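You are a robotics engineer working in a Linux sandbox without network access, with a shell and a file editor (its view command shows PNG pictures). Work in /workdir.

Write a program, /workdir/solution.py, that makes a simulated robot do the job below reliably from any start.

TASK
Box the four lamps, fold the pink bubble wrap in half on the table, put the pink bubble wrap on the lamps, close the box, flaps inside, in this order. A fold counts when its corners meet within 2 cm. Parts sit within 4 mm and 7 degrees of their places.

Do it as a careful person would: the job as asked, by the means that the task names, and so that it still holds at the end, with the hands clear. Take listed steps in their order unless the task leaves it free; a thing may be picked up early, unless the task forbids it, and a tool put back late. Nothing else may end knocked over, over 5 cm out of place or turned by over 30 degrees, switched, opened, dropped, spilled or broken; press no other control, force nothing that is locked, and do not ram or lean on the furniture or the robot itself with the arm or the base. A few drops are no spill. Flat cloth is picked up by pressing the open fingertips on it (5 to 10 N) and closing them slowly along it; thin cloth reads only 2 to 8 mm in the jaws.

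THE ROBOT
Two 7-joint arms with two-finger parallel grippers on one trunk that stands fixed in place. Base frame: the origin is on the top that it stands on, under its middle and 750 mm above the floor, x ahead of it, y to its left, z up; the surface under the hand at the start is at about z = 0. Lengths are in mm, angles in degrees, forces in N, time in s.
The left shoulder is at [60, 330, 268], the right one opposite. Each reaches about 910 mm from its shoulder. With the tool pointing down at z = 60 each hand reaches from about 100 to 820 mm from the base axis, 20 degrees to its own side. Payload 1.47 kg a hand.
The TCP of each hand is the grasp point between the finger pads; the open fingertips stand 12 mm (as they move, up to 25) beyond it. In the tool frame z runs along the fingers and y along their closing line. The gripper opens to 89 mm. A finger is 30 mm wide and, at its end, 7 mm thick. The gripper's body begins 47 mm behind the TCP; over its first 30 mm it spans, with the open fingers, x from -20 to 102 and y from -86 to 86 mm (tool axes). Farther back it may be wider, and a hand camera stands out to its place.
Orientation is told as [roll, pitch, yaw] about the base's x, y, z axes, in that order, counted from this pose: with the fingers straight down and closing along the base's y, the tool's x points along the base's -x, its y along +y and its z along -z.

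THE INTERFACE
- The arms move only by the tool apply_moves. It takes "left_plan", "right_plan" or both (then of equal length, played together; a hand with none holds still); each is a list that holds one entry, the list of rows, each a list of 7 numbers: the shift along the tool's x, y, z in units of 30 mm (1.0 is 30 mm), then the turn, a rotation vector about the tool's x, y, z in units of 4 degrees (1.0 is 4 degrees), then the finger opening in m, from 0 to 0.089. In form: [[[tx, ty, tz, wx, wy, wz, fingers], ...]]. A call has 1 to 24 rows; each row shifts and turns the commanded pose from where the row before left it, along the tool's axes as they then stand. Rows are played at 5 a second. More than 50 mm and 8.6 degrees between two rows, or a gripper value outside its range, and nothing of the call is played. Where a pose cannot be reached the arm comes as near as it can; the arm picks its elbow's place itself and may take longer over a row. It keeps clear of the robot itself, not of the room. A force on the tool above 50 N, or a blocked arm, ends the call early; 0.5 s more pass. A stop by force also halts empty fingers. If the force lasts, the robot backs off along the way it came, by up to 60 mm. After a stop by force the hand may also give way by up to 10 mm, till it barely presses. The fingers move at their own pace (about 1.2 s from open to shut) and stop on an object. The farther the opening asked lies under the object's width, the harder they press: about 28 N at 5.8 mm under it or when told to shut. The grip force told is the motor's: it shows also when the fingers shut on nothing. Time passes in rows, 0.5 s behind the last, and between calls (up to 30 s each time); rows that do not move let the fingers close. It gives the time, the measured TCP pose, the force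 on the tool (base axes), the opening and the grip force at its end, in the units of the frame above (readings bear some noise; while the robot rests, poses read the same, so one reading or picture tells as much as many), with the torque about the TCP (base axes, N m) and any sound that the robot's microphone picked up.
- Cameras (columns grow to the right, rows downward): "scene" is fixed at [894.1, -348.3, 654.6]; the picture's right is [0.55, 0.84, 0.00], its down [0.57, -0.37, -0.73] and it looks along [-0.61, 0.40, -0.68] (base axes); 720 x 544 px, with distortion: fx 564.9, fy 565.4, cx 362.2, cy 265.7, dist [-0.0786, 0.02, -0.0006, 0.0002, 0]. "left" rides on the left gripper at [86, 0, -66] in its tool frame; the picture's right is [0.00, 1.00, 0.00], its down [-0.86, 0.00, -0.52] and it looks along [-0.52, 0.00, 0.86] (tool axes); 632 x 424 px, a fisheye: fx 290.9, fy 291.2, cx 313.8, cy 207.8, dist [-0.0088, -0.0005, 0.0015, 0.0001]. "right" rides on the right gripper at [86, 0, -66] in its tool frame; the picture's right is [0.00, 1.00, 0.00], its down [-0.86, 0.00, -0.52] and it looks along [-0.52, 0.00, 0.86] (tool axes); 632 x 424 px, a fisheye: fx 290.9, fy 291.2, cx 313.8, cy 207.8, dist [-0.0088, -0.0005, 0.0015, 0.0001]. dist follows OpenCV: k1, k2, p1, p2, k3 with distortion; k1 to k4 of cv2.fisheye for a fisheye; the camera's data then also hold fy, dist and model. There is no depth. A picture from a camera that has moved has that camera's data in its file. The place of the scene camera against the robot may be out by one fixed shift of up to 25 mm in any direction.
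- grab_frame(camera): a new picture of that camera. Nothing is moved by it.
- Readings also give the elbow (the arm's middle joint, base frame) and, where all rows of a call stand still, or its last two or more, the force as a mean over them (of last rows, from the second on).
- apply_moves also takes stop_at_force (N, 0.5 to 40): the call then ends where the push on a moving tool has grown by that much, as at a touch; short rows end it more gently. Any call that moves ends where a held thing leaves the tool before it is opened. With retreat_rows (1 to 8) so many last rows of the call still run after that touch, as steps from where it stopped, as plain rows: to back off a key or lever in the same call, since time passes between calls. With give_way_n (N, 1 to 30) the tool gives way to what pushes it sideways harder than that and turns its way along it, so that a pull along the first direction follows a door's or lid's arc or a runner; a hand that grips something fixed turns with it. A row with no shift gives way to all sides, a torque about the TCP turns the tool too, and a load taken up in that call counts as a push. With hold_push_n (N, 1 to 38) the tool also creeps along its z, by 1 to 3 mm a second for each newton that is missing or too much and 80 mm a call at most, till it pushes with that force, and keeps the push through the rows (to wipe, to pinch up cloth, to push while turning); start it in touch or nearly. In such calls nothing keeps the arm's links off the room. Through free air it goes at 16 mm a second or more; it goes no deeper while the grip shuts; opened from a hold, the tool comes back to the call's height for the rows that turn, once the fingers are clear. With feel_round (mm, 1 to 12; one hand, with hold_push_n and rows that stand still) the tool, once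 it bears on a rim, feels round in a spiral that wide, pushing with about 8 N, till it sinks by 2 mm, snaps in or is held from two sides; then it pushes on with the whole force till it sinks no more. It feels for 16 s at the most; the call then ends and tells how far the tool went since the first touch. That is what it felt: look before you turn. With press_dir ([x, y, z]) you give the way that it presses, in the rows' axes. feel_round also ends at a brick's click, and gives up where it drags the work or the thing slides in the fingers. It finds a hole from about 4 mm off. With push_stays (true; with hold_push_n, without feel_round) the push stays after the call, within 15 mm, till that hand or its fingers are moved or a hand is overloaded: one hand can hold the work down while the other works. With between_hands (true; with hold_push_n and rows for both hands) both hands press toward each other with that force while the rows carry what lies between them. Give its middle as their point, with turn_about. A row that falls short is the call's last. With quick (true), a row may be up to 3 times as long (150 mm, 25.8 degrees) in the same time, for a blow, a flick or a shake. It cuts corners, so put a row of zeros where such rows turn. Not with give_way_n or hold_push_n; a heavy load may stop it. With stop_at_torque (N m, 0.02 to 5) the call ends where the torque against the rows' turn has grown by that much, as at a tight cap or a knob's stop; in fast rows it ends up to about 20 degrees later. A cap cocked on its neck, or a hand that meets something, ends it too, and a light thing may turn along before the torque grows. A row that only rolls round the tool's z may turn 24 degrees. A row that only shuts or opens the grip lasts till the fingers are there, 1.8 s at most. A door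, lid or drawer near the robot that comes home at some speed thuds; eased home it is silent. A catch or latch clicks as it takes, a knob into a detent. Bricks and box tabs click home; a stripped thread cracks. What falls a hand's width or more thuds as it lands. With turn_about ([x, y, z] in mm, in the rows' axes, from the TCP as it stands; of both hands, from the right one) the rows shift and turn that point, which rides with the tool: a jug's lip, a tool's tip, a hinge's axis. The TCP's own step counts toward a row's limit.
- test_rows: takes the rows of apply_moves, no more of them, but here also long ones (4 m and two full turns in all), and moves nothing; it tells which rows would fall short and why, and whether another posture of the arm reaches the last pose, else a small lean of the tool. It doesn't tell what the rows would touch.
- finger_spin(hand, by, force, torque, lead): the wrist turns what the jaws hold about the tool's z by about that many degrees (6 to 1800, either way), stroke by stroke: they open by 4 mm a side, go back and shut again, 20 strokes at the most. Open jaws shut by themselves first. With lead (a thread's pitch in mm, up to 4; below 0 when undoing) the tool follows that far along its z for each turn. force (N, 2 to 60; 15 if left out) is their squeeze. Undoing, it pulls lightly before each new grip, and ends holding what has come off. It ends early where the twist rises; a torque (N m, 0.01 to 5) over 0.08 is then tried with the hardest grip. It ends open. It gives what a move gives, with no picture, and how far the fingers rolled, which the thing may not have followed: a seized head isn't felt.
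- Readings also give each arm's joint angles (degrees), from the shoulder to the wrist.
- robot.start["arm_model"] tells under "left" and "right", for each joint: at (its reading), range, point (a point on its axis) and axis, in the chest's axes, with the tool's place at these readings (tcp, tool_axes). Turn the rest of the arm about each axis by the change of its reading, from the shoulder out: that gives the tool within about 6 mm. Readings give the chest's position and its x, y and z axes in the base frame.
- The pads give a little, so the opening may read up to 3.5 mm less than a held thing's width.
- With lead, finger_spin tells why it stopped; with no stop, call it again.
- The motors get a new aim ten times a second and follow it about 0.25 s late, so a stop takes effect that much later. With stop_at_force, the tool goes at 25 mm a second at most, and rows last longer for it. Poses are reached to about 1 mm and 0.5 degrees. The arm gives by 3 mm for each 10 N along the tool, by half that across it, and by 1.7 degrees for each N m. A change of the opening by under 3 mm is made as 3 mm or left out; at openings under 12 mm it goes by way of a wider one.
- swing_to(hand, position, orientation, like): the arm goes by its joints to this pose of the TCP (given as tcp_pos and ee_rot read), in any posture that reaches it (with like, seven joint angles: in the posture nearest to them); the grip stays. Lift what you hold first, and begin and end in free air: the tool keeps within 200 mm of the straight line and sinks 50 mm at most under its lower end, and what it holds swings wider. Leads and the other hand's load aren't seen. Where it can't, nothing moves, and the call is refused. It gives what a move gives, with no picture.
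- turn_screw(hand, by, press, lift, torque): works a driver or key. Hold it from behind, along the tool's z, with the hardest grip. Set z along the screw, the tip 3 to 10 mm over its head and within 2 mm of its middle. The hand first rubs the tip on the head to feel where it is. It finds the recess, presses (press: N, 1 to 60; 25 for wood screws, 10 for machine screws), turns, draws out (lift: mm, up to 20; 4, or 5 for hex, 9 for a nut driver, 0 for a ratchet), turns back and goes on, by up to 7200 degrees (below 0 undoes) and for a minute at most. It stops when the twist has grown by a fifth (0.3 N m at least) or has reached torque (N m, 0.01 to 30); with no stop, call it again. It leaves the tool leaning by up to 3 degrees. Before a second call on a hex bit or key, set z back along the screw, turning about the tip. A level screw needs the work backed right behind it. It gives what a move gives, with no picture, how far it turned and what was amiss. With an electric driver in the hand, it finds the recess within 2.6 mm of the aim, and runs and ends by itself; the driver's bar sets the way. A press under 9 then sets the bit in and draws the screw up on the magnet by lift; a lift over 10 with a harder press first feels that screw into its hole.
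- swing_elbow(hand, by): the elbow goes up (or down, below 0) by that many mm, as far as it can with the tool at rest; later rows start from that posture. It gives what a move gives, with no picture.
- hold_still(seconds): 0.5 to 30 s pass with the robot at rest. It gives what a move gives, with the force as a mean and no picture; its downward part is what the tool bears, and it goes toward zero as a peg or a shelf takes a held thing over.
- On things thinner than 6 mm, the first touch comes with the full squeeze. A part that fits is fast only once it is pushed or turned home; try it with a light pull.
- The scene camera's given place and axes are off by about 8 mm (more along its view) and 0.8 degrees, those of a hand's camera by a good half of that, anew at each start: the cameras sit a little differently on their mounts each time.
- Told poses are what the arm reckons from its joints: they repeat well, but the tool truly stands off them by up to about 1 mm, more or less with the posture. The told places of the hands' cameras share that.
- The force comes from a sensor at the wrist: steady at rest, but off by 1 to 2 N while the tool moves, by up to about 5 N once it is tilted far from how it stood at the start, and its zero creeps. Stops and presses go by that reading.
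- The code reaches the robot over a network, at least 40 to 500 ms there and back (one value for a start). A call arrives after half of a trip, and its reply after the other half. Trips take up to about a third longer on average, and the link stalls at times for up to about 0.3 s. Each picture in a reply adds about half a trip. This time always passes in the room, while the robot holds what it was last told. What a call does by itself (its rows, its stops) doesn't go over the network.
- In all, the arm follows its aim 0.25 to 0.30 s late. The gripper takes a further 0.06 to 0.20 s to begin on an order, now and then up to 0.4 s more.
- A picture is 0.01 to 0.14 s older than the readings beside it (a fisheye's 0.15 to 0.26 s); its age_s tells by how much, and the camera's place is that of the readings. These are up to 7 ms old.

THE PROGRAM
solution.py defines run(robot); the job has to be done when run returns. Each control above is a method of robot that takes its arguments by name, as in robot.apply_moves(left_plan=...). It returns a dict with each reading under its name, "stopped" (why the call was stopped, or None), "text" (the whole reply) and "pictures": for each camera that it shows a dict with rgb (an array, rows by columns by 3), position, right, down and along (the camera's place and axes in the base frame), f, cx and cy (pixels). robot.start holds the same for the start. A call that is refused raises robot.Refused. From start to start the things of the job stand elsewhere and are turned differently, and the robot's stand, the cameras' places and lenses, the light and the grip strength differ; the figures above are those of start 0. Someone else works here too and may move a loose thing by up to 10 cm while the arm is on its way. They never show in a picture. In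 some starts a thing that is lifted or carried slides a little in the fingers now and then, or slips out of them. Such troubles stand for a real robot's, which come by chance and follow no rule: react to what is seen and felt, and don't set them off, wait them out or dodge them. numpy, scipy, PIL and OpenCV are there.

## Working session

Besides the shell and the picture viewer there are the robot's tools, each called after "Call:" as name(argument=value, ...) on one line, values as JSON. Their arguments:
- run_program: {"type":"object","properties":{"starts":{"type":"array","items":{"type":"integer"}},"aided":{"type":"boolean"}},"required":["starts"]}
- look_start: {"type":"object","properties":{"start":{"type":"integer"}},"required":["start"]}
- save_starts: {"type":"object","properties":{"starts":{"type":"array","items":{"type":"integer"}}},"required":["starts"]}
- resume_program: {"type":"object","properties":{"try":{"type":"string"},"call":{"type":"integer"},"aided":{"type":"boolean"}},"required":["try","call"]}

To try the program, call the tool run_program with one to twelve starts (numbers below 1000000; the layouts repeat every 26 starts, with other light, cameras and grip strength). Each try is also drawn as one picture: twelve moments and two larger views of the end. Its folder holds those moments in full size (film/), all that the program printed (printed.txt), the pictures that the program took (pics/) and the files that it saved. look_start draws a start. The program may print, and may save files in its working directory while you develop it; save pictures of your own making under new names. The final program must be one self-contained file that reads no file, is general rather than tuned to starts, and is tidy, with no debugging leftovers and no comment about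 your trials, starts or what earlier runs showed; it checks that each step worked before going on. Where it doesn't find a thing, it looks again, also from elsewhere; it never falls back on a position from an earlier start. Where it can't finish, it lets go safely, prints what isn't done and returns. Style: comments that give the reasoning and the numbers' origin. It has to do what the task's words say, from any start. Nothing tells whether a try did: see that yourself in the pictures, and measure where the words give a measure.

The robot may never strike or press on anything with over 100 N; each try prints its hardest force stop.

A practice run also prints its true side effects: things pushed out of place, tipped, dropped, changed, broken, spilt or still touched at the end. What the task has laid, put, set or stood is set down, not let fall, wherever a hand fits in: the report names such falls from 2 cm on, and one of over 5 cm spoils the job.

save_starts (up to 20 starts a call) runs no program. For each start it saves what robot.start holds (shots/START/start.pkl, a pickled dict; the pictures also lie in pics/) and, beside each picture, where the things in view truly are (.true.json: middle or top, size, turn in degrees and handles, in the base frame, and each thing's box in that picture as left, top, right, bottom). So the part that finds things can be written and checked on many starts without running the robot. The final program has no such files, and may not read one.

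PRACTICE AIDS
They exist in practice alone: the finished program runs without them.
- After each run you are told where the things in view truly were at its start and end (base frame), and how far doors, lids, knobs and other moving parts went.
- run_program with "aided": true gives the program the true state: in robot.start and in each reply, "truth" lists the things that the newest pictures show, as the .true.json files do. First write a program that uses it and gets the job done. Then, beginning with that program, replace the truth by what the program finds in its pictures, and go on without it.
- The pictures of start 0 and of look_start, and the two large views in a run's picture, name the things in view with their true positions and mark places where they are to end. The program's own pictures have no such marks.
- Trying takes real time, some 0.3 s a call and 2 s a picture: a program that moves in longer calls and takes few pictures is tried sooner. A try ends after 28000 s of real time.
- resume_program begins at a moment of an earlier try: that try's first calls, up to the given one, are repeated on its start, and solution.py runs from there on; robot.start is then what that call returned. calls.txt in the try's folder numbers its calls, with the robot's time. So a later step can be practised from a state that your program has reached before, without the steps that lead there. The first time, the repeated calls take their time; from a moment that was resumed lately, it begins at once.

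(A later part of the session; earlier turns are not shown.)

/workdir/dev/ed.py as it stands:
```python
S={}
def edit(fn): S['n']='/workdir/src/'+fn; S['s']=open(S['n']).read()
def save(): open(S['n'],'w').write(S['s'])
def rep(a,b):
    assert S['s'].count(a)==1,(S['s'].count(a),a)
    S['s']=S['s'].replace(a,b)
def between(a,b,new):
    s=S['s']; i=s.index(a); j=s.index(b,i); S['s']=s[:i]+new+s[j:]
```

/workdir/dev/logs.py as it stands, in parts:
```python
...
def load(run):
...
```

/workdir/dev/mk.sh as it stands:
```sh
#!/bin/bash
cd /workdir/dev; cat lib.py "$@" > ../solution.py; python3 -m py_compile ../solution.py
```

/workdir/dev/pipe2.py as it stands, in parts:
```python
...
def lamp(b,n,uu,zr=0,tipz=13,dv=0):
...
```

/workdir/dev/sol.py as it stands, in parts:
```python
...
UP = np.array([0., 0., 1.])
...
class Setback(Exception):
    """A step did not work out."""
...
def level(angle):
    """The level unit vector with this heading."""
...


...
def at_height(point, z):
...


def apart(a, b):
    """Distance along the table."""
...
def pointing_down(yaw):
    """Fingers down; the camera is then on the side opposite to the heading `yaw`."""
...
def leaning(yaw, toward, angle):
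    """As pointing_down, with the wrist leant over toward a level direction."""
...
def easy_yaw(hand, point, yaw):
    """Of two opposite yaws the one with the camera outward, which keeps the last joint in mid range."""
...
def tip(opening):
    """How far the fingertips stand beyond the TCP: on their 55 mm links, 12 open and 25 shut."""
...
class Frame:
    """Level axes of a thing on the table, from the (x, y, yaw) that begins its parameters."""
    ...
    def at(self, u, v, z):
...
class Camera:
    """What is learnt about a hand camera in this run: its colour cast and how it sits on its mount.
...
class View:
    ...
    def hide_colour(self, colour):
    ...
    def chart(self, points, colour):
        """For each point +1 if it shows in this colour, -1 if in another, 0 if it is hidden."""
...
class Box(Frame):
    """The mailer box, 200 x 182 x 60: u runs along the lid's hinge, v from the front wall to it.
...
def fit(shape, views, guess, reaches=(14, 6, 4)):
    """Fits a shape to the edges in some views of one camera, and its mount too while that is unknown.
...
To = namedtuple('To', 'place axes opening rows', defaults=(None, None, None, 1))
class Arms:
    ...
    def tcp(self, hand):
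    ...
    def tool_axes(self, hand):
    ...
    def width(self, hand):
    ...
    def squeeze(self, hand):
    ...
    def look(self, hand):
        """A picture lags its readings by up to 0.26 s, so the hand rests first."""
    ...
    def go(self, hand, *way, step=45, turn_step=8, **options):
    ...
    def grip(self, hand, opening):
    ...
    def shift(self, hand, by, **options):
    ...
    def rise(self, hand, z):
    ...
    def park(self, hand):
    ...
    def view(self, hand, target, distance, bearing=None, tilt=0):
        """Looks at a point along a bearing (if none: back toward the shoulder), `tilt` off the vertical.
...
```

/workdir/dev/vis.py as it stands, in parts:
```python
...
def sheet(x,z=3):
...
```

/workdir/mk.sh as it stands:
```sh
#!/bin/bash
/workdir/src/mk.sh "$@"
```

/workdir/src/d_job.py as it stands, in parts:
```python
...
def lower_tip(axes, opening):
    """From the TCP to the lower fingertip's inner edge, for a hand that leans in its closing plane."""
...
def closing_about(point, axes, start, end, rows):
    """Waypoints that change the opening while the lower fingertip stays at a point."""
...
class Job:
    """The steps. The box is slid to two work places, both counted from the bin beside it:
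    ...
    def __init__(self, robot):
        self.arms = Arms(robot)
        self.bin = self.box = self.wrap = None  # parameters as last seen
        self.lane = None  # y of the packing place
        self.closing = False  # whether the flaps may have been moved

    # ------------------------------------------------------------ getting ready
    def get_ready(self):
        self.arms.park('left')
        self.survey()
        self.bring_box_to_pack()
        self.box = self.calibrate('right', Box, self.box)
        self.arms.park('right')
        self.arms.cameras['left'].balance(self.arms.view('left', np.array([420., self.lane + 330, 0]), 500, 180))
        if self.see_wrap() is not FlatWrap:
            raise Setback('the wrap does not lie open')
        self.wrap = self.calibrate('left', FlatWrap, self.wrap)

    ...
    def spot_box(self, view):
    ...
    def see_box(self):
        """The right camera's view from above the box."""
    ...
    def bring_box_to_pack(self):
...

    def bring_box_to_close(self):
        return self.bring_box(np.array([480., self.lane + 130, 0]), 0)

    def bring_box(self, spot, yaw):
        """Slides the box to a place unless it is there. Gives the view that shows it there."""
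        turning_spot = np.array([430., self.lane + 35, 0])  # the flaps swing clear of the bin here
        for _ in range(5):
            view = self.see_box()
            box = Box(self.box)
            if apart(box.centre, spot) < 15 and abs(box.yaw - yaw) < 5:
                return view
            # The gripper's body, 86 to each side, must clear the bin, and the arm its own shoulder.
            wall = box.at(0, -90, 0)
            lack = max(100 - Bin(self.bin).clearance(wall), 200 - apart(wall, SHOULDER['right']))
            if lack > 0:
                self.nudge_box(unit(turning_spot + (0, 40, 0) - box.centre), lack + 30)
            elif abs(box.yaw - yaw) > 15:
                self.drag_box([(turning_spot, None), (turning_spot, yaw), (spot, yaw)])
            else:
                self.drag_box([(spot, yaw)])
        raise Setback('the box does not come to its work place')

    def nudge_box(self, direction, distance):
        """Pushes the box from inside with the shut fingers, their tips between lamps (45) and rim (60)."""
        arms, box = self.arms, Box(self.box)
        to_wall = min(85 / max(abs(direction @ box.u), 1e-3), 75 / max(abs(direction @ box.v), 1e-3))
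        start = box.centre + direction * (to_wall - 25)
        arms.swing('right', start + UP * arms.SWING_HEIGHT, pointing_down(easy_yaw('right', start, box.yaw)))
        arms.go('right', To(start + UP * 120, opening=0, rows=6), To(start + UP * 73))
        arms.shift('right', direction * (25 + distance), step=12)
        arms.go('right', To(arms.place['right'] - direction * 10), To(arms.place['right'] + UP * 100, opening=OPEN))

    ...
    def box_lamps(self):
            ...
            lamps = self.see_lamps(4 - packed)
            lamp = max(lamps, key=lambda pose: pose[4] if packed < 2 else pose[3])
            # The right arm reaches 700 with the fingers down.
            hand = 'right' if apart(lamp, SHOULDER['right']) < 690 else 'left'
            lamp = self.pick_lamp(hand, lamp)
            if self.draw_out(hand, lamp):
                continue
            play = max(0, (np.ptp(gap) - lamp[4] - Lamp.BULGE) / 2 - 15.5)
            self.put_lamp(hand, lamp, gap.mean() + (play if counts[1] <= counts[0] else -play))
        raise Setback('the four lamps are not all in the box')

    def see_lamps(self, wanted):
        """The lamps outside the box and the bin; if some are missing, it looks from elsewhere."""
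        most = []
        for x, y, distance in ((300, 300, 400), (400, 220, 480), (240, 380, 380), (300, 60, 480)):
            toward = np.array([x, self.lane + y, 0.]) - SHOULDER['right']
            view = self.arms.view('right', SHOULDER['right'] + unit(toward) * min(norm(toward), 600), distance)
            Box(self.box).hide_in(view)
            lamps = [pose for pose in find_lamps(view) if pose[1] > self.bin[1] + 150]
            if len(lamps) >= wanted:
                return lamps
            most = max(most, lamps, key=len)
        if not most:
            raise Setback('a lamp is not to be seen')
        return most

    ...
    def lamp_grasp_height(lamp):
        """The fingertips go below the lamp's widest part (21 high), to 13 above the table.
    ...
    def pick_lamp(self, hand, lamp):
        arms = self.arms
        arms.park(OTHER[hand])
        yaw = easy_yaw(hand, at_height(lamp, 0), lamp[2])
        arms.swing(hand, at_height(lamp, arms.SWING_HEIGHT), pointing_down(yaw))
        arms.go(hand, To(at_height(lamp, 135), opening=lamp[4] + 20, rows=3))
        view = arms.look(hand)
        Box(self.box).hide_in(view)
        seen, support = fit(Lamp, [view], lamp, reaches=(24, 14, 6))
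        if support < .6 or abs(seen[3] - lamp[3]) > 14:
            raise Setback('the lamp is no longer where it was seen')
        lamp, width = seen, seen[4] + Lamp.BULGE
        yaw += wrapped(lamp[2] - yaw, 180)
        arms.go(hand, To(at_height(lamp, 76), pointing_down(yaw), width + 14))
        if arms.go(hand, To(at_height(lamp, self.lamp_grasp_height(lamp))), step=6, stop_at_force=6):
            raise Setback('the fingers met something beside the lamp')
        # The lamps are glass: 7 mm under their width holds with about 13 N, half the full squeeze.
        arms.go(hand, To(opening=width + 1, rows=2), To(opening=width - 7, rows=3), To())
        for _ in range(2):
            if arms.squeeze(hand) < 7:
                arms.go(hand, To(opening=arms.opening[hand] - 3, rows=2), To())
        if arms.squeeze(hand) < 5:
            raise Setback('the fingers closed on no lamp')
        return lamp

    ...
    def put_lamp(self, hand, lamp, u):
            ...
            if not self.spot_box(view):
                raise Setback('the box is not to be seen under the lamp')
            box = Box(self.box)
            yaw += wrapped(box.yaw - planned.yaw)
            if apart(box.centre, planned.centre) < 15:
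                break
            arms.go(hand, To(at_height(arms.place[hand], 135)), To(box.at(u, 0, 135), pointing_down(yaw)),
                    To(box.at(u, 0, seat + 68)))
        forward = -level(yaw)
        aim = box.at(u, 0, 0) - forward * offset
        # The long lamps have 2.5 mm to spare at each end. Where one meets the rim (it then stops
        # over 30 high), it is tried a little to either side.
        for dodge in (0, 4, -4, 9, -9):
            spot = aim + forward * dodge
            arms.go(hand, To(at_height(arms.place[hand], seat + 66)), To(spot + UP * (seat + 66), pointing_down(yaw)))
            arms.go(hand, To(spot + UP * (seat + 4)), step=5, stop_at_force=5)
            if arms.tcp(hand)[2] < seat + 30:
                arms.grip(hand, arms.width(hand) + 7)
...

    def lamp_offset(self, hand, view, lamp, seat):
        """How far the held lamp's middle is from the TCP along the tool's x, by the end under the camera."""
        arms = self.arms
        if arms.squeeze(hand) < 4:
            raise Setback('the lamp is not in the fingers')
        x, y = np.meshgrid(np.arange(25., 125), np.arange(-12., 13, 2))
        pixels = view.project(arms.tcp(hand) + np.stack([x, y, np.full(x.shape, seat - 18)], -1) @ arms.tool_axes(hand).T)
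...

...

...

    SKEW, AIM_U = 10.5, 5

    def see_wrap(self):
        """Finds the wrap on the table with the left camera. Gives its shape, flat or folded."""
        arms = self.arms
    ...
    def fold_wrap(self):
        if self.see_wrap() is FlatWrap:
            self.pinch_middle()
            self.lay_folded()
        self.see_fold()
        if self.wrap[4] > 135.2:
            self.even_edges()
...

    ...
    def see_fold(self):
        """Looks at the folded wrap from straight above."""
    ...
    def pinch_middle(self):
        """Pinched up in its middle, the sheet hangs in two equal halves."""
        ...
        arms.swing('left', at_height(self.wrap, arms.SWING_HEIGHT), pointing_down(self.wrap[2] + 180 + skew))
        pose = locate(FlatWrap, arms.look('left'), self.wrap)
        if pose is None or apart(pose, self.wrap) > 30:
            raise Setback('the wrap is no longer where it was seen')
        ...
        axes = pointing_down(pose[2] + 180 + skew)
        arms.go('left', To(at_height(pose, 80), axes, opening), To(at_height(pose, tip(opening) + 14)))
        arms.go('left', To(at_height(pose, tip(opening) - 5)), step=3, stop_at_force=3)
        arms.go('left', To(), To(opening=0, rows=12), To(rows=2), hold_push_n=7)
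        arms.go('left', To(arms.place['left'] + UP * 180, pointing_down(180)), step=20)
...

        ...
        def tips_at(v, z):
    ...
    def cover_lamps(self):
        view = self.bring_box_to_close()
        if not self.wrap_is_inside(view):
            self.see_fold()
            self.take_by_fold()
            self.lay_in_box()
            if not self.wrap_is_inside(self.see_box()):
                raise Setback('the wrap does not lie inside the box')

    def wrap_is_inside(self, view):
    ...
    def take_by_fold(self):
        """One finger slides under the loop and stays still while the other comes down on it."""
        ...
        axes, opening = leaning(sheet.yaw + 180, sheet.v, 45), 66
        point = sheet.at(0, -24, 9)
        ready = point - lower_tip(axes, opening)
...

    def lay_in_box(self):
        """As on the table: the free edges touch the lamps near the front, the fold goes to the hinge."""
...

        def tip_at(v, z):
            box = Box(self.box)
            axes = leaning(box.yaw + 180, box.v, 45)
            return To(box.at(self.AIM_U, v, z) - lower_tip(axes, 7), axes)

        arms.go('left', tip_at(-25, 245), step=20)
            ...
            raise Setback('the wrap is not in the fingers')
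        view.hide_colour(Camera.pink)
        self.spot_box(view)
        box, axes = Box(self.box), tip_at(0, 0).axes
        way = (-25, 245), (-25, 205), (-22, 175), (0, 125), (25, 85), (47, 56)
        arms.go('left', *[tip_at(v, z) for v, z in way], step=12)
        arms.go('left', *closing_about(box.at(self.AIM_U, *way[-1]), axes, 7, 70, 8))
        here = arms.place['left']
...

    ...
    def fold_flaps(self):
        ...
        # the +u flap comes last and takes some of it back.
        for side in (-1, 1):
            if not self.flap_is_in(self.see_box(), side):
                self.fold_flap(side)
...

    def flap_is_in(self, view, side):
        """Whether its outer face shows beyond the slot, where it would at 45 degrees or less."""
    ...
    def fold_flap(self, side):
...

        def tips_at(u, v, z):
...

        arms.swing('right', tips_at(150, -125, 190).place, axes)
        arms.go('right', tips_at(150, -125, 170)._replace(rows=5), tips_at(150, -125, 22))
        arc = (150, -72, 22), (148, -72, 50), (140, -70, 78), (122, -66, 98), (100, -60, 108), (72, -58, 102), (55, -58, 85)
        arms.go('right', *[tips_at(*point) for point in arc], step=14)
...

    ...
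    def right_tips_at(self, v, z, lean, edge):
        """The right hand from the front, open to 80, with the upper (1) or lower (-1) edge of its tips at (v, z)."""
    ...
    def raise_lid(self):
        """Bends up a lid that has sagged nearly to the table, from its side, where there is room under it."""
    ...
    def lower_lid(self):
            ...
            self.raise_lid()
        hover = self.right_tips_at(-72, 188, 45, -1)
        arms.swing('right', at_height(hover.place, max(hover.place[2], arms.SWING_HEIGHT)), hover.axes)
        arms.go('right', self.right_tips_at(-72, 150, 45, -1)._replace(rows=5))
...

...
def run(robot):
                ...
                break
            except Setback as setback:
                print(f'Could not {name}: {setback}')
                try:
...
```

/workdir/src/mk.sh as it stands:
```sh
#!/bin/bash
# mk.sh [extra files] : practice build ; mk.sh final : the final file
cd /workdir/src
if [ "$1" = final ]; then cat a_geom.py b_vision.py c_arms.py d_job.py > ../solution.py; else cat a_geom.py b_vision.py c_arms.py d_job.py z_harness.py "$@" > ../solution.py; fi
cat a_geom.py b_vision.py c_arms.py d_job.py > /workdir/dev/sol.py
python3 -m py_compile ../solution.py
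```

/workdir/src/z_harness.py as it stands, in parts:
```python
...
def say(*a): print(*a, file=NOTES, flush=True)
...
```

View /workdir/dev/a.png

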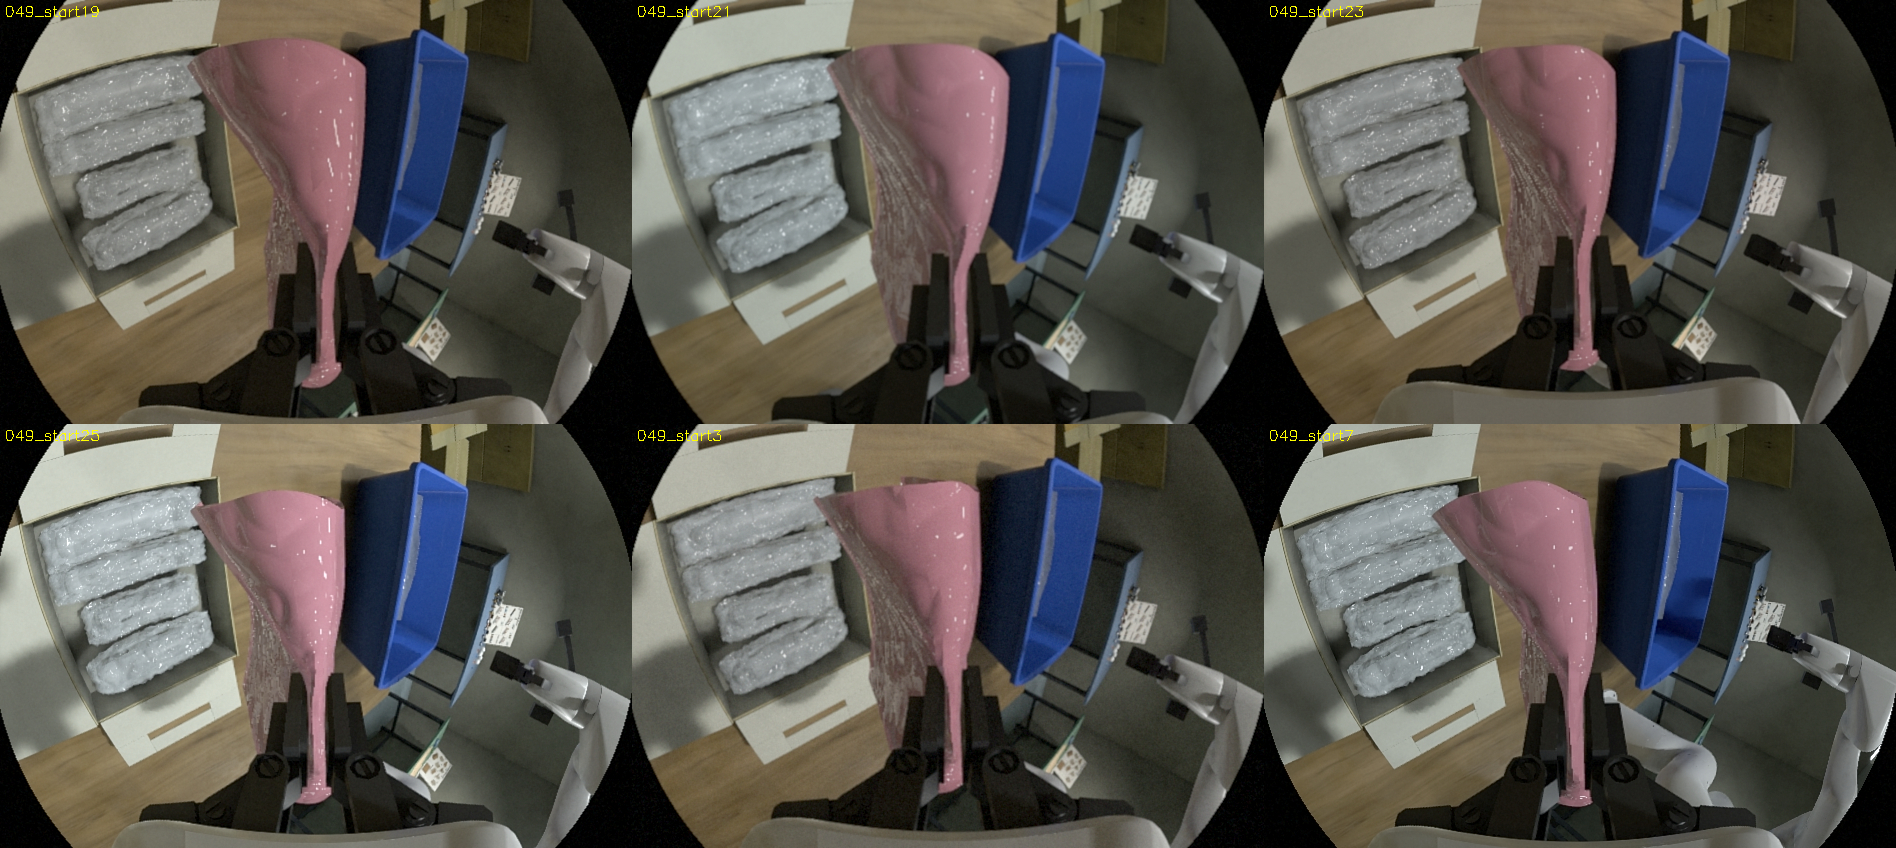

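```bash
cd /workdir/src; cat > /tmp/e.py <<'E'
from ed import *
edit('d_job.py')
rep("""        self.closing = False  # whether the flaps may have been moved
""","""        self.doubted = []  # where a close look found no lamp
        self.closing = False  # whether the flaps may have been moved
""")
rep("""    def bring_box_to_close(self):
        return self.bring_box(np.array([480., self.lane + 130, 0]), 0)

    def bring_box(self, spot, yaw):""","""    def bring_box_to_close(self, leeway=1):
        return self.bring_box(np.array([480., self.lane + 130, 0]), 0, leeway)

    def bring_box(self, spot, yaw, leeway=1):""")
rep("if apart(box.centre, spot) < 15 and abs(box.yaw - yaw) < 5:","if apart(box.centre, spot) < 15 * leeway and abs(box.yaw - yaw) < 5 * leeway:")
rep("""        arms.go('right', To(start + UP * 120, opening=0, rows=6), To(start + UP * 73))
        arms.shift('right', direction * (25 + distance), step=12)
""","""        arms.go('right', To(start + UP * 100, opening=0, rows=6))
        if not arms.go('right', To(start + UP * 73), step=6, stop_at_force=6):
            arms.shift('right', direction * (25 + distance), step=12)
""")
rep("""            self.put_lamp(hand, lamp, gap.mean() + (play if counts[1] <= counts[0] else -play))
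""","""            try:
                self.put_lamp(hand, lamp, gap.mean() + (play if counts[1] <= counts[0] else -play))
            except Setback:
                self.put_back(hand, lamp)
                raise
""")
rep("""            if len(lamps) >= wanted:
                return lamps
""","""            if len(lamps) >= wanted:
                return sorted(lamps, key=lambda pose: any(apart(pose, place) < 20 for place in self.doubted))[:wanted]
""")
rep("""        if support < .6 or abs(seen[3] - lamp[3]) > 14:
""","""        if support < .6 or abs(seen[3] - lamp[3]) > 14:
            self.doubted.append(lamp)
""")
rep("""        forward = -level(yaw)
""","""        if abs(offset) > 18:
            raise Setback('the lamp is held too far from its middle')
        forward = -level(yaw)
""")
rep("""    def lamp_offset(""","""    def put_back(self, hand, lamp):
        \"\"\"Sets a lamp that is still held down where it was taken from.\"\"\"
        arms = self.arms
        if arms.squeeze(hand) > 4:
            seat = self.lamp_grasp_height(lamp)
            arms.rise(hand, 140)
            arms.go(hand, To(at_height(lamp, 140), pointing_down(easy_yaw(hand, at_height(lamp, 0), lamp[2]))))
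            arms.go(hand, To(at_height(lamp, seat + 1)), step=6, stop_at_force=5)
            arms.grip(hand, arms.width(hand) + 14)

    def lamp_offset(""")
rep("SKEW, AIM_U = 10.5, 5","SKEW, AIM_U, PINCH_V, DEPTH, ORDER, PUSH, LAY_V = 10.5, 5, 1.5, 24, (-1, 1), 140.5, 44")
rep("""        if self.see_wrap() is FlatWrap:
            self.pinch_middle()""","""        if self.see_wrap() is FlatWrap:
            if apart(self.box, (500, self.lane)) > 30:
                self.bring_box_to_pack()
                self.see_wrap()
            self.pinch_middle()""")
rep("if self.wrap[4] > 135.2:","if self.wrap[4] > self.PUSH:")
rep("""        arms.go('left', To(at_height(pose, 80), axes, opening), To(at_height(pose, tip(opening) + 14)))
        arms.go('left', To(at_height(pose, tip(opening) - 5)), step=3, stop_at_force=3)
""","""        spot = Frame(pose).at(0, self.PINCH_V, 0)
        arms.go('left', To(spot + UP * 80, axes, opening), To(spot + UP * (tip(opening) + 14)))
        arms.go('left', To(spot + UP * (tip(opening) - 5)), step=3, stop_at_force=3)
        seen, support = fit(FlatWrap, [arms.look('left')], pose)
        print('TOUCH', seen - pose, support, file=NOTES)
""")
rep("""        view = self.bring_box_to_close()
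        if not self.wrap_is_inside(view):
            self.see_fold()
            self.take_by_fold()
            self.lay_in_box()
            if not self.wrap_is_inside(self.see_box()):
                raise Setback('the wrap does not lie inside the box')
""","""        if self.wrap_is_inside(self.bring_box_to_close()):
            return
        try:
            self.see_fold()
        except Setback:
            self.fold_wrap()
            self.bring_box_to_close()
            self.see_fold()
        self.take_by_fold()
        self.lay_in_box()
        if not self.wrap_is_inside(self.see_box()):
            raise Setback('the wrap does not lie inside the box')
""")
rep("point = sheet.at(0, -24, 9)","point = sheet.at(0, -self.DEPTH, 9)")
rep("""        arms.look('left')
        arms.go('left', To(ready + sheet.v * 40""","""        if fit(FoldedWrap, [arms.look('left')], self.wrap)[1] < .6:
            raise Setback('the wrap is no longer where it was seen')
        arms.go('left', To(ready + sheet.v * 40""")
rep("""        def tip_at(v, z):
            box = Box(self.box)
            axes = leaning(box.yaw + 180, box.v, 45)
            return To(box.at(self.AIM_U, v, z) - lower_tip(axes, 7), axes)
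""","""        u = self.AIM_U

        def tip_at(v, z):
            box = Box(self.box)
            axes = leaning(box.yaw + 180, box.v, 45)
            return To(box.at(u, v, z) - lower_tip(axes, 7), axes)
""")
rep("""        view.hide_colour(Camera.pink)
        self.spot_box(view)
""","""        # The fold's end shows 80 to 87 from the fingers; anything else means that it has slid.
        x = np.arange(20., 130)
        points = arms.tcp('left') + np.stack([x, 0 * x, 0 * x + 10], -1) @ arms.tool_axes('left').T
        end = x[np.argmax(np.cumsum(view.chart(points, Camera.pink)))]
        u -= end - np.clip(end, 80, 87)
        view.hide_colour(Camera.pink)
        self.spot_box(view)
""")
rep("(25, 85), (47, 56)","(22, 85), (self.LAY_V - (self.DEPTH - 24), 56)")
rep("closing_about(box.at(self.AIM_U, *way[-1])","closing_about(box.at(u, *way[-1])")
rep("""        for side in (-1, 1):
            if not self.flap_is_in(self.see_box(), side):""","""        for side in self.ORDER:
            if not self.flap_is_in(self.bring_box_to_close(leeway=2.5), side):""")
rep("""        arms.go('right', tips_at(150, -125, 170)._replace(rows=5), tips_at(150, -125, 22))
""","""        arms.go('right', tips_at(150, -125, 120)._replace(rows=5))
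        if arms.go('right', tips_at(150, -125, 22), step=6, stop_at_force=6):
            raise Setback('the fingers met something in front of the flap')
""")
rep("""            arms.park('right')
            self.raise_lid()
""","""            arms.park('right')
            self.raise_lid()
            self.see_box()
""")
rep("""        arms, box = self.arms, Box(self.box)
        if self.box[3] > 190:""","""        arms = self.arms
        if self.box[3] > 190:""")
rep("""        hover = self.right_tips_at(-72, 188, 45, -1)
""","""        box, hover = Box(self.box), self.right_tips_at(-72, 188, 45, -1)
""")
rep("""            except Setback as setback:
                print(f'Could not {name}: {setback}')""","""            except (Setback, ValueError) as setback:  # the second: a fit that ran wild
                print(f'Could not {name}: {setback}')""")
save()
E
PYTHONPATH=../dev python3 /tmp/e.py
cat > ../x/v2.py <<'E'
def vary(robot):
    rng = np.random.default_rng(int(abs(robot.start['left_tcp_pos'][0])*10+abs(robot.start['right_tcp_pos'][1])*10+robot.start['pictures']['scene']['f']*100))
    Job.SKEW, Job.DEPTH, Job.ORDER = float(rng.choice([10, 12])), float(rng.choice([24, 29])), [(-1, 1), (1, -1)][rng.integers(2)]; say('VARY', Job.SKEW, Job.DEPTH, Job.ORDER[0])
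E
./mk.sh ../x/v2.py; python3 -c "
import pickle;s=pickle.load(open('/workdir/shots/3/start.pkl','rb'));print(s['pictures'].keys())"
```

```text
dict_keys(['scene', 'right', 'left'])
```

Call:
run_program(starts=[305,332,359,386,413,440,467,494,521,548,575,602], aided=true)

```text
start 305: the program ran to its end; ended at 662 s after 300 calls; force stops 0; side effects: none; picture: runs/052_start305/film.png
truly, at the start (base frame, mm): mailer box middle [389.0, -183.0, 30.0], turned -36.0 degrees; long wrapped lamp middle [320.0, 247.0, 21.0], turned -91.0 degrees; short wrapped lamp middle [310.0, 180.0, 21.0], turned -88.0 degrees; long wrapped lamp middle [344.0, 110.0, 21.0], turned -85.0 degrees; long wrapped lamp middle [255.0, 21.0, 21.0], turned -77.0 degrees; pink bubble wrap middle [540.0, 115.0, 2.0], its own corners [[458.0, 270.0, 2.0], [458.0, -40.0, 3.0], [622.0, -40.0, 2.0], [623.0, 270.0, 2.0]], 100% lying open; table top [350.0, 50.0, 0.0], turned -90.0 degrees; lamps top [389.0, -183.0, 45.0], turned -36.0 degrees; mailer box left flap middle [280.0, -102.0, 49.0], turned to 194.3 degrees (shut 0.0, open 180.0); mailer box right flap middle [499.0, -259.0, 76.0], turned to 152.3 degrees (shut 0.0, open 180.0); mailer box lid middle [494.0, -38.0, 53.0], turned to 185.6 degrees (shut 0.0, open 180.0); mailer box tuck flap middle [549.0, 39.0, 59.0], turned to 68.0 degrees (shut 90.0, open 0.0); white weighing tray middle [295.0, 358.0, 13.0], turned -90.0 degrees; green pass sticker middle [350.0, 458.0, 1.0], turned -70.0 degrees; green pass sticker middle [300.0, 455.0, 1.0], turned -80.0 degrees; sticker sheet middle [300.0, 455.0, 0.0], turned -86.0 degrees
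truly, at the end (base frame, mm): mailer box middle [484.0, -80.0, 30.0], turned -6.0 degrees; long wrapped lamp middle [555.0, -89.0, 24.0], turned -5.0 degrees; short wrapped lamp middle [466.0, -80.0, 24.0], turned -9.0 degrees; long wrapped lamp middle [512.0, -84.0, 24.0], turned -8.0 degrees; long wrapped lamp middle [412.0, -72.0, 24.0], turned -2.0 degrees; pink bubble wrap middle [488.0, -80.0, 49.0], its own corners [[405.0, -138.0, 41.0], [401.0, -152.0, 44.0], [565.0, -148.0, 50.0], [568.0, -157.0, 45.0]], 51% lying open; table top [350.0, 50.0, 0.0], turned -90.0 degrees; lamps top [484.0, -80.0, 45.0], turned -6.0 degrees; mailer box left flap middle [422.0, -71.0, 59.0], turned to 1.0 degrees (shut 0.0, open 180.0); mailer box lid middle [484.0, -78.0, 63.0], turned to 1.0 degrees (shut 0.0, open 180.0); mailer box right flap middle [547.0, -84.0, 59.0], turned to 1.0 degrees (shut 0.0, open 180.0); parcel scale tare button middle [238.0, 591.0, 19.0], slid to -0.0 (shut 0.0, open 2.0); parcel scale middle [345.0, 665.0, 9.0], turned -90.0 degrees; green pass sticker middle [250.0, 451.0, 1.0], turned -90.0 degrees; green pass sticker middle [300.0, 455.0, 1.0], turned -80.0 degrees; sticker sheet middle [300.0, 455.0, 0.0], turned -86.0 degrees
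truly, parts that move: mailer box left flap turns from 0 (shut) to 180 (open) degrees: 194.3 at the start, -0 to 194.9 on the way, 1 at the end; mailer box right flap turns from 0 (shut) to 180 (open) degrees: 152.3 at the start, -0 to 152.9 on the way, 1 at the end; mailer box lid turns from 0 (shut) to 180 (open) degrees: 185.6 at the start, 0.7 to 191.9 on the way, 1 at the end; mailer box tuck flap turns from 90 (shut) to 0 (open) degrees: 68 at the start, 16.9 to 88.1 on the way, 88.1 at the end; parcel scale tare button slides from 0 (shut) to 2 (open) mm: -0 at the start, -0 to -0 on the way, -0 at the end
Done.
END wrap top57 dx-2 dy-3 rot+22 gaps 15 11 in box c(3,0) yaw0 (-

start 332: the program ran to its end; ended at 528 s after 290 calls; force stops 0; side effects: none; picture: runs/052_start332/film.png
truly, at the start (base frame, mm): mailer box middle [243.0, -55.0, 30.0], turned -100.0 degrees; long wrapped lamp middle [299.0, 357.0, 21.0], turned -93.0 degrees; short wrapped lamp middle [244.0, 281.0, 21.0], turned -97.0 degrees; long wrapped lamp middle [304.0, 208.0, 21.0], turned -91.0 degrees; long wrapped lamp middle [299.0, 113.0, 21.0], turned -85.0 degrees; pink bubble wrap middle [490.0, 215.0, 2.0], its own corners [[408.0, 370.0, 2.0], [408.0, 60.0, 3.0], [572.0, 60.0, 2.0], [572.0, 370.0, 2.0]], 100% lying open; table top [300.0, 150.0, 0.0], turned -90.0 degrees; lamps top [243.0, -55.0, 45.0], turned -100.0 degrees; mailer box tuck flap middle [513.0, -101.0, 74.0], turned to 68.0 degrees (shut 90.0, open 0.0); mailer box lid middle [421.0, -85.0, 60.0], turned to 180.9 degrees (shut 0.0, open 180.0); mailer box left flap middle [269.0, 80.0, 58.0], turned to 180.1 degrees (shut 0.0, open 180.0); white weighing tray middle [245.0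, 458.0, 13.0], turned -90.0 degrees; green pass sticker middle [300.0, 559.0, 1.0], turned -70.0 degrees; marker pen middle [410.0, 570.0, 9.0], turned -70.0 degrees; green pass sticker middle [250.0, 555.0, 1.0], turned -80.0 degrees; sticker sheet middle [250.0, 555.0, 0.0], turned -86.0 degrees
truly, at the end (base frame, mm): mailer box middle [481.0, 15.0, 30.0], turned -1.0 degrees; long wrapped lamp middle [553.0, 12.0, 24.0], turned 1.0 degrees; short wrapped lamp middle [461.0, 13.0, 24.0], turned -5.0 degrees; long wrapped lamp middle [510.0, 12.0, 24.0], turned -3.0 degrees; long wrapped lamp middle [409.0, 15.0, 24.0], turned 2.0 degrees; pink bubble wrap middle [485.0, 14.0, 49.0], its own corners [[406.0, -53.0, 41.0], [403.0, -60.0, 45.0], [567.0, -45.0, 50.0], [571.0, -58.0, 45.0]], 50% lying open; table top [300.0, 150.0, 0.0], turned -90.0 degrees; lamps top [481.0, 15.0, 45.0], turned -1.0 degrees; mailer box left flap middle [418.0, 18.0, 59.0], turned to 1.0 degrees (shut 0.0, open 180.0); mailer box lid middle [481.0, 17.0, 62.0], turned to 0.3 degrees (shut 0.0, open 180.0); mailer box right flap middle [544.0, 17.0, 59.0], turned to 1.0 degrees (shut 0.0, open 180.0); green pass sticker middle [250.0, 555.0, 1.0], turned -80.0 degrees; sticker sheet middle [250.0, 555.0, 0.0], turned -86.0 degrees; parcel scale tare button middle [187.0, 691.0, 19.0], slid to -0.0 (shut 0.0, open 2.0); green pass sticker middle [300.0, 559.0, 1.0], turned -70.0 degrees; green pass sticker middle [200.0, 551.0, 1.0], turned -90.0 degrees
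truly, parts that move: mailer box tuck flap turns from 90 (shut) to 0 (open) degrees: 68 at the start, 16 to 87.4 on the way, 87.4 at the end; mailer box lid turns from 0 (shut) to 180 (open) degrees: 180.9 at the start, 0.3 to 187 on the way, 0.3 at the end; mailer box left flap turns from 0 (shut) to 180 (open) degrees: 180.1 at the start, -0 to 180.6 on the way, 1 at the end; parcel scale tare button slides from 0 (shut) to 2 (open) mm: -0 at the start, -0 to -0 on the way, -0 at the end; mailer box right flap turns from 0 (shut) to 180 (open) degrees: 152.1 at the start, -0 to 152.6 on the way, 1 at the end
Done.
END wrap top57 dx-3 dy+2 rot+19 gaps 9 14 in box c(4,0) yaw0 (-7

start 359: the program ran to its end; ended at 546 s after 288 calls; force stops 0; side effects: none; picture: runs/052_start359/film.png
truly, at the start (base frame, mm): mailer box middle [405.0, -177.0, 30.0], turned -4.0 degrees; long wrapped lamp middle [313.0, 263.0, 21.0], turned -88.0 degrees; short wrapped lamp middle [304.0, 190.0, 21.0], turned -94.0 degrees; long wrapped lamp middle [301.0, 103.0, 21.0], turned -91.0 degrees; long wrapped lamp middle [293.0, 27.0, 21.0], turned -100.0 degrees; pink bubble wrap middle [540.0, 115.0, 2.0], its own corners [[458.0, 270.0, 2.0], [458.0, -40.0, 3.0], [622.0, -40.0, 2.0], [623.0, 270.0, 2.0]], 100% lying open; table top [350.0, 50.0, 0.0], turned -90.0 degrees; lamps top [405.0, -177.0, 45.0], turned -4.0 degrees; mailer box tuck flap middle [424.0, 96.0, 74.0], turned to 68.0 degrees (shut 90.0, open 0.0); mailer box lid middle [418.0, 3.0, 60.0], turned to 180.9 degrees (shut 0.0, open 180.0); mailer box left flap middle [268.0, -164.0, 58.0], turned to 180.1 degrees (shut 0.0, open 180.0); mailer box right flap middle [537.0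, -184.0, 76.0], turned to 152.1 degrees (shut 0.0, open 180.0); white weighing tray middle [295.0, 358.0, 13.0], turned -90.0 degrees; green pass sticker middle [350.0, 458.0, 1.0], turned -70.0 degrees; marker pen middle [460.0, 470.0, 9.0], turned -70.0 degrees; green pass sticker middle [300.0, 455.0, 1.0], turned -80.0 degrees
truly, at the end (base frame, mm): mailer box middle [482.0, -83.0, 30.0], turned 0.0 degrees; long wrapped lamp middle [553.0, -86.0, 24.0], turned -1.0 degrees; short wrapped lamp middle [463.0, -85.0, 24.0], turned -3.0 degrees; long wrapped lamp middle [510.0, -85.0, 24.0], turned -4.0 degrees; long wrapped lamp middle [410.0, -80.0, 24.0], turned 3.0 degrees; pink bubble wrap middle [486.0, -85.0, 49.0], its own corners [[407.0, -147.0, 41.0], [405.0, -166.0, 43.0], [569.0, -151.0, 50.0], [572.0, -154.0, 45.0]], 51% lying open; table top [350.0, 50.0, 0.0], turned -90.0 degrees; lamps top [482.0, -83.0, 45.0], turned 0.0 degrees; mailer box left flap middle [419.0, -80.0, 59.0], turned to 1.0 degrees (shut 0.0, open 180.0); mailer box lid middle [482.0, -81.0, 62.0], turned to 0.3 degrees (shut 0.0, open 180.0); mailer box right flap middle [544.0, -81.0, 59.0], turned to 1.0 degrees (shut 0.0, open 180.0); parcel scale tare button middle [238.0, 591.0, 19.0], slid to -0.0 (shut 0.0, open 2.0); parcel scale middle [345.0, 665.0, 9.0], turned -90.0 degrees; green pass sticker middle [250.0, 451.0, 1.0], turned -90.0 degrees; green pass sticker middle [300.0, 455.0, 1.0], turned -80.0 degrees; sticker sheet middle [300.0, 455.0, 0.0], turned -86.0 degrees
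truly, parts that move: mailer box tuck flap turns from 90 (shut) to 0 (open) degrees: 68 at the start, 21.2 to 87.5 on the way, 87.4 at the end; mailer box lid turns from 0 (shut) to 180 (open) degrees: 180.9 at the start, 0.3 to 186.3 on the way, 0.3 at the end; mailer box left flap turns from 0 (shut) to 180 (open) degrees: 180.1 at the start, -0 to 180.7 on the way, 1 at the end; mailer box right flap turns from 0 (shut) to 180 (open) degrees: 152.1 at the start, -0 to 152.7 on the way, 1 at the end; parcel scale tare button slides from 0 (shut) to 2 (open) mm: -0 at the start, -0 to -0 on the way, -0 at the end
Done.
END wrap top57 dx-2 dy-8 rot+21 gaps 19 7 in box c(4,-1) yaw-2 (

start 386: the program ran to its end; ended at 534 s after 288 calls; force stops 0; side effects: none; picture: runs/052_start386/film.png
truly, at the start (base frame, mm): mailer box middle [385.0, -196.0, 30.0], turned -95.0 degrees; long wrapped lamp middle [351.0, 259.0, 21.0], turned -84.0 degrees; short wrapped lamp middle [349.0, 186.0, 21.0], turned -89.0 degrees; long wrapped lamp middle [318.0, 110.0, 21.0], turned -87.0 degrees; long wrapped lamp middle [247.0, 6.0, 21.0], turned -68.0 degrees; pink bubble wrap middle [540.0, 115.0, 2.0], its own corners [[458.0, 270.0, 2.0], [458.0, -40.0, 3.0], [622.0, -40.0, 2.0], [623.0, 270.0, 2.0]], 100% lying open; table top [350.0, 50.0, 0.0], turned -90.0 degrees; lamps top [385.0, -196.0, 45.0], turned -95.0 degrees; mailer box left flap middle [399.0, -60.0, 58.0], turned to 180.1 degrees (shut 0.0, open 180.0); mailer box lid middle [564.0, -212.0, 60.0], turned to 180.9 degrees (shut 0.0, open 180.0); mailer box right flap middle [376.0, -329.0, 76.0], turned to 152.1 degrees (shut 0.0, open 180.0); mailer box tuck flap middle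 [657.0, -219.0, 74.0], turned to 68.0 degrees (shut 90.0, open 0.0); white weighing tray middle [295.0, 358.0, 13.0], turned -90.0 degrees; green pass sticker middle [350.0, 458.0, 1.0], turned -70.0 degrees; green pass sticker middle [300.0, 455.0, 1.0], turned -80.0 degrees; sticker sheet middle [300.0, 455.0, 0.0], turned -86.0 degrees
truly, at the end (base frame, mm): mailer box middle [479.0, -85.0, 30.0], turned -1.0 degrees; long wrapped lamp middle [551.0, -87.0, 24.0], turned 0.0 degrees; short wrapped lamp middle [460.0, -89.0, 24.0], turned -5.0 degrees; long wrapped lamp middle [507.0, -87.0, 24.0], turned -3.0 degrees; long wrapped lamp middle [407.0, -82.0, 24.0], turned 3.0 degrees; pink bubble wrap middle [484.0, -91.0, 49.0], its own corners [[403.0, -153.0, 39.0], [403.0, -168.0, 40.0], [567.0, -155.0, 50.0], [568.0, -164.0, 45.0]], 50% lying open; table top [350.0, 50.0, 0.0], turned -90.0 degrees; lamps top [479.0, -85.0, 45.0], turned -1.0 degrees; mailer box left flap middle [417.0, -82.0, 59.0], turned to 1.0 degrees (shut 0.0, open 180.0); mailer box lid middle [479.0, -83.0, 62.0], turned to 0.4 degrees (shut 0.0, open 180.0); mailer box right flap middle [542.0, -84.0, 59.0], turned to 1.0 degrees (shut 0.0, open 180.0); parcel scale tare button middle [238.0, 591.0, 19.0], slid to -0.0 (shut 0.0, open 2.0); parcel scale middle [345.0, 665.0, 9.0], turned -90.0 degrees; green pass sticker middle [250.0, 451.0, 1.0], turned -90.0 degrees; green pass sticker middle [300.0, 455.0, 1.0], turned -80.0 degrees; sticker sheet middle [300.0, 455.0, 0.0], turned -86.0 degrees
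truly, parts that move: mailer box left flap turns from 0 (shut) to 180 (open) degrees: 180.1 at the start, -0 to 180.7 on the way, 1 at the end; mailer box lid turns from 0 (shut) to 180 (open) degrees: 180.9 at the start, 0.4 to 186.4 on the way, 0.4 at the end; mailer box right flap turns from 0 (shut) to 180 (open) degrees: 152.1 at the start, -0 to 152.5 on the way, 1 at the end; mailer box tuck flap turns from 90 (shut) to 0 (open) degrees: 68 at the start, 16.3 to 87.6 on the way, 87.6 at the end; parcel scale tare button slides from 0 (shut) to 2 (open) mm: -0 at the start, -0 to -0 on the way, -0 at the end
Done.
END wrap top57 dx+0 dy-3 rot+22 gaps 15 10 in box c(5,-5) yaw-2

start 413: the program ran to its end; ended at 589 s after 288 calls; force stops 0; side effects: none; picture: runs/052_start413/film.png
truly, at the start (base frame, mm): mailer box middle [335.0, -221.0, 30.0], turned -11.0 degrees; long wrapped lamp middle [295.0, 203.0, 21.0], turned -90.0 degrees; short wrapped lamp middle [350.0, 132.0, 21.0], turned -90.0 degrees; long wrapped lamp middle [278.0, 55.0, 21.0], turned -93.0 degrees; long wrapped lamp middle [362.0, -27.0, 21.0], turned -92.0 degrees; pink bubble wrap middle [540.0, 65.0, 2.0], its own corners [[458.0, 220.0, 2.0], [457.0, -90.0, 3.0], [622.0, -90.0, 2.0], [623.0, 220.0, 2.0]], 100% lying open; lamps top [335.0, -221.0, 45.0], turned -11.0 degrees; mailer box right flap middle [466.0, -244.0, 76.0], turned to 152.1 degrees (shut 0.0, open 180.0); mailer box tuck flap middle [388.0, 48.0, 74.0], turned to 68.0 degrees (shut 90.0, open 0.0); mailer box lid middle [371.0, -44.0, 60.0], turned to 180.9 degrees (shut 0.0, open 180.0); white weighing tray middle [295.0, 308.0, 13.0], turned -90.0 degrees; mailer box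 left flap middle [201.0, -192.0, 58.0], turned to 180.1 degrees (shut 0.0, open 180.0); marker pen middle [460.0, 420.0, 9.0], turned -70.0 degrees; green pass sticker middle [350.0, 408.0, 1.0], turned -70.0 degrees; green pass sticker middle [300.0, 405.0, 1.0], turned -80.0 degrees; sticker sheet middle [300.0, 405.0, 0.0], turned -86.0 degrees
truly, at the end (base frame, mm): mailer box middle [480.0, -129.0, 30.0], turned -1.0 degrees; long wrapped lamp middle [551.0, -131.0, 24.0], turned 1.0 degrees; short wrapped lamp middle [462.0, -131.0, 24.0], turned -4.0 degrees; long wrapped lamp middle [509.0, -130.0, 24.0], turned -2.0 degrees; long wrapped lamp middle [407.0, -129.0, 24.0], turned 3.0 degrees; pink bubble wrap middle [483.0, -122.0, 49.0], its own corners [[406.0, -191.0, 42.0], [404.0, -199.0, 46.0], [568.0, -177.0, 50.0], [568.0, -194.0, 45.0]], 51% lying open; table top [350.0, 0.0, 0.0], turned -90.0 degrees; lamps top [480.0, -129.0, 45.0], turned -1.0 degrees; mailer box left flap middle [417.0, -126.0, 59.0], turned to 1.0 degrees (shut 0.0, open 180.0); mailer box lid middle [480.0, -127.0, 62.0], turned to 0.0 degrees (shut 0.0, open 180.0); mailer box right flap middle [543.0, -128.0, 59.0], turned to 1.0 degrees (shut 0.0, open 180.0); parcel scale tare button middle [238.0, 541.0, 19.0], slid to -0.0 (shut 0.0, open 2.0); parcel scale middle [345.0, 615.0, 9.0], turned -90.0 degrees; green pass sticker middle [250.0, 401.0, 1.0], turned -90.0 degrees; green pass sticker middle [300.0, 405.0, 1.0], turned -80.0 degrees; sticker sheet middle [300.0, 405.0, 0.0], turned -86.0 degrees
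truly, parts that move: mailer box right flap turns from 0 (shut) to 180 (open) degrees: 152.1 at the start, -0 to 152.7 on the way, 1 at the end; mailer box tuck flap turns from 90 (shut) to 0 (open) degrees: 68 at the start, 7.5 to 87.1 on the way, 87.1 at the end; mailer box lid turns from 0 (shut) to 180 (open) degrees: 180.9 at the start, 0 to 186.9 on the way, 0 at the end; mailer box left flap turns from 0 (shut) to 180 (open) degrees: 180.1 at the start, -0 to 180.7 on the way, 1 at the end; parcel scale tare button slides from 0 (shut) to 2 (open) mm: -0 at the start, -0 to -0 on the way, -0 at the end
Done.
END wrap top57 dx-0 dy+4 rot+24 gaps 9 18 in box c(2,7) yaw0 (-7

start 440: the program ran to its end; ended at 555 s after 291 calls; force stops 0; side effects: none; picture: runs/052_start440/film.png
truly, at the start (base frame, mm): mailer box middle [333.0, -185.0, 30.0], turned -94.0 degrees; long wrapped lamp middle [291.0, 263.0, 21.0], turned -88.0 degrees; short wrapped lamp middle [287.0, 175.0, 21.0], turned -91.0 degrees; long wrapped lamp middle [346.0, 112.0, 21.0], turned -93.0 degrees; long wrapped lamp middle [351.0, 9.0, 21.0], turned -119.0 degrees; pink bubble wrap middle [540.0, 115.0, 2.0], its own corners [[458.0, 270.0, 2.0], [458.0, -40.0, 3.0], [622.0, -40.0, 2.0], [623.0, 270.0, 2.0]], 100% lying open; table top [350.0, 50.0, 0.0], turned -90.0 degrees; lamps top [333.0, -185.0, 45.0], turned -94.0 degrees; mailer box left flap middle [345.0, -49.0, 58.0], turned to 180.1 degrees (shut 0.0, open 180.0); mailer box lid middle [513.0, -197.0, 60.0], turned to 180.9 degrees (shut 0.0, open 180.0); mailer box right flap middle [327.0, -318.0, 76.0], turned to 152.1 degrees (shut 0.0, open 180.0); mailer box tuck flap middle [606.0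, -203.0, 74.0], turned to 68.0 degrees (shut 90.0, open 0.0); white weighing tray middle [295.0, 358.0, 13.0], turned -90.0 degrees; green pass sticker middle [350.0, 458.0, 1.0], turned -70.0 degrees; marker pen middle [460.0, 470.0, 9.0], turned -70.0 degrees; green pass sticker middle [300.0, 455.0, 1.0], turned -80.0 degrees
truly, at the end (base frame, mm): mailer box middle [480.0, -85.0, 30.0], turned -1.0 degrees; long wrapped lamp middle [551.0, -88.0, 24.0], turned -2.0 degrees; short wrapped lamp middle [461.0, -86.0, 24.0], turned -5.0 degrees; long wrapped lamp middle [508.0, -87.0, 24.0], turned -5.0 degrees; long wrapped lamp middle [408.0, -81.0, 24.0], turned 2.0 degrees; pink bubble wrap middle [484.0, -95.0, 48.0], its own corners [[405.0, -156.0, 35.0], [399.0, -167.0, 34.0], [563.0, -163.0, 49.0], [569.0, -167.0, 44.0]], 51% lying open; table top [350.0, 50.0, 0.0], turned -90.0 degrees; lamps top [480.0, -85.0, 45.0], turned -1.0 degrees; mailer box left flap middle [417.0, -81.0, 59.0], turned to 1.0 degrees (shut 0.0, open 180.0); mailer box lid middle [480.0, -83.0, 62.0], turned to 0.4 degrees (shut 0.0, open 180.0); mailer box right flap middle [543.0, -83.0, 59.0], turned to 1.0 degrees (shut 0.0, open 180.0); mailer box tuck flap middle [478.0, -171.0, 47.0], turned to 87.6 degrees (shut 90.0, open 0.0); parcel scale tare button middle [238.0, 591.0, 19.0], slid to -0.0 (shut 0.0, open 2.0); parcel scale middle [345.0, 665.0, 9.0], turned -90.0 degrees; green pass sticker middle [250.0, 451.0, 1.0], turned -90.0 degrees; green pass sticker middle [300.0, 455.0, 1.0], turned -80.0 degrees
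truly, parts that move: mailer box left flap turns from 0 (shut) to 180 (open) degrees: 180.1 at the start, -0 to 180.7 on the way, 1 at the end; mailer box lid turns from 0 (shut) to 180 (open) degrees: 180.9 at the start, 0.4 to 186.5 on the way, 0.4 at the end; mailer box right flap turns from 0 (shut) to 180 (open) degrees: 152.1 at the start, -0 to 152.5 on the way, 1 at the end; mailer box tuck flap turns from 90 (shut) to 0 (open) degrees: 68 at the start, 34.4 to 87.6 on the way, 87.6 at the end; parcel scale tare button slides from 0 (shut) to 2 (open) mm: -0 at the start, -0 to -0 on the way, -0 at the end
Done.
END wrap top58 dx-5 dy-4 rot+14 gaps 13 9 in box c(4,-9) yaw-2 (

start 467: the program ran to its end; ended at 556 s after 288 calls; force stops 0; side effects: none; picture: runs/052_start467/film.png
truly, at the start (base frame, mm): mailer box middle [360.0, -186.0, 30.0], turned -7.0 degrees; long wrapped lamp middle [335.0, 258.0, 21.0], turned -90.0 degrees; short wrapped lamp middle [374.0, 181.0, 21.0], turned -94.0 degrees; long wrapped lamp middle [226.0, 103.0, 21.0], turned -98.0 degrees; long wrapped lamp middle [327.0, -2.0, 21.0], turned 114.0 degrees; pink bubble wrap middle [540.0, 115.0, 2.0], its own corners [[458.0, 270.0, 2.0], [458.0, -40.0, 3.0], [622.0, -40.0, 2.0], [622.0, 270.0, 2.0]], 100% lying open; lamps top [360.0, -186.0, 45.0], turned -7.0 degrees; mailer box tuck flap middle [393.0, 85.0, 74.0], turned to 68.0 degrees (shut 90.0, open 0.0); mailer box right flap middle [492.0, -200.0, 76.0], turned to 152.1 degrees (shut 0.0, open 180.0); mailer box lid middle [382.0, -8.0, 60.0], turned to 180.9 degrees (shut 0.0, open 180.0); white weighing tray middle [295.0, 358.0, 13.0], turned -90.0 degrees; mailer box left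 flap middle [224.0, -167.0, 58.0], turned to 180.1 degrees (shut 0.0, open 180.0); marker pen middle [460.0, 470.0, 9.0], turned -70.0 degrees; green pass sticker middle [350.0, 459.0, 1.0], turned -70.0 degrees; green pass sticker middle [300.0, 455.0, 1.0], turned -80.0 degrees; sticker sheet middle [300.0, 455.0, 0.0], turned -86.0 degrees
truly, at the end (base frame, mm): mailer box middle [481.0, -77.0, 30.0], turned -1.0 degrees; long wrapped lamp middle [552.0, -81.0, 24.0], turned 0.0 degrees; short wrapped lamp middle [463.0, -79.0, 24.0], turned -4.0 degrees; long wrapped lamp middle [509.0, -79.0, 24.0], turned -3.0 degrees; long wrapped lamp middle [410.0, -75.0, 24.0], turned -179.0 degrees; pink bubble wrap middle [485.0, -86.0, 49.0], its own corners [[401.0, -147.0, 40.0], [403.0, -159.0, 43.0], [568.0, -147.0, 49.0], [564.0, -163.0, 36.0]], 49% lying open; table top [350.0, 50.0, 0.0], turned -90.0 degrees; lamps top [481.0, -77.0, 45.0], turned -1.0 degrees; mailer box left flap middle [418.0, -73.0, 59.0], turned to 1.0 degrees (shut 0.0, open 180.0); mailer box lid middle [481.0, -75.0, 62.0], turned to 0.2 degrees (shut 0.0, open 180.0); mailer box right flap middle [544.0, -76.0, 59.0], turned to 1.0 degrees (shut 0.0, open 180.0); parcel scale tare button middle [237.0, 591.0, 19.0], slid to -0.0 (shut 0.0, open 2.0); parcel scale middle [345.0, 665.0, 9.0], turned -90.0 degrees; green pass sticker middle [250.0, 451.0, 1.0], turned -90.0 degrees; green pass sticker middle [300.0, 455.0, 1.0], turned -80.0 degrees; sticker sheet middle [300.0, 455.0, 0.0], turned -86.0 degrees
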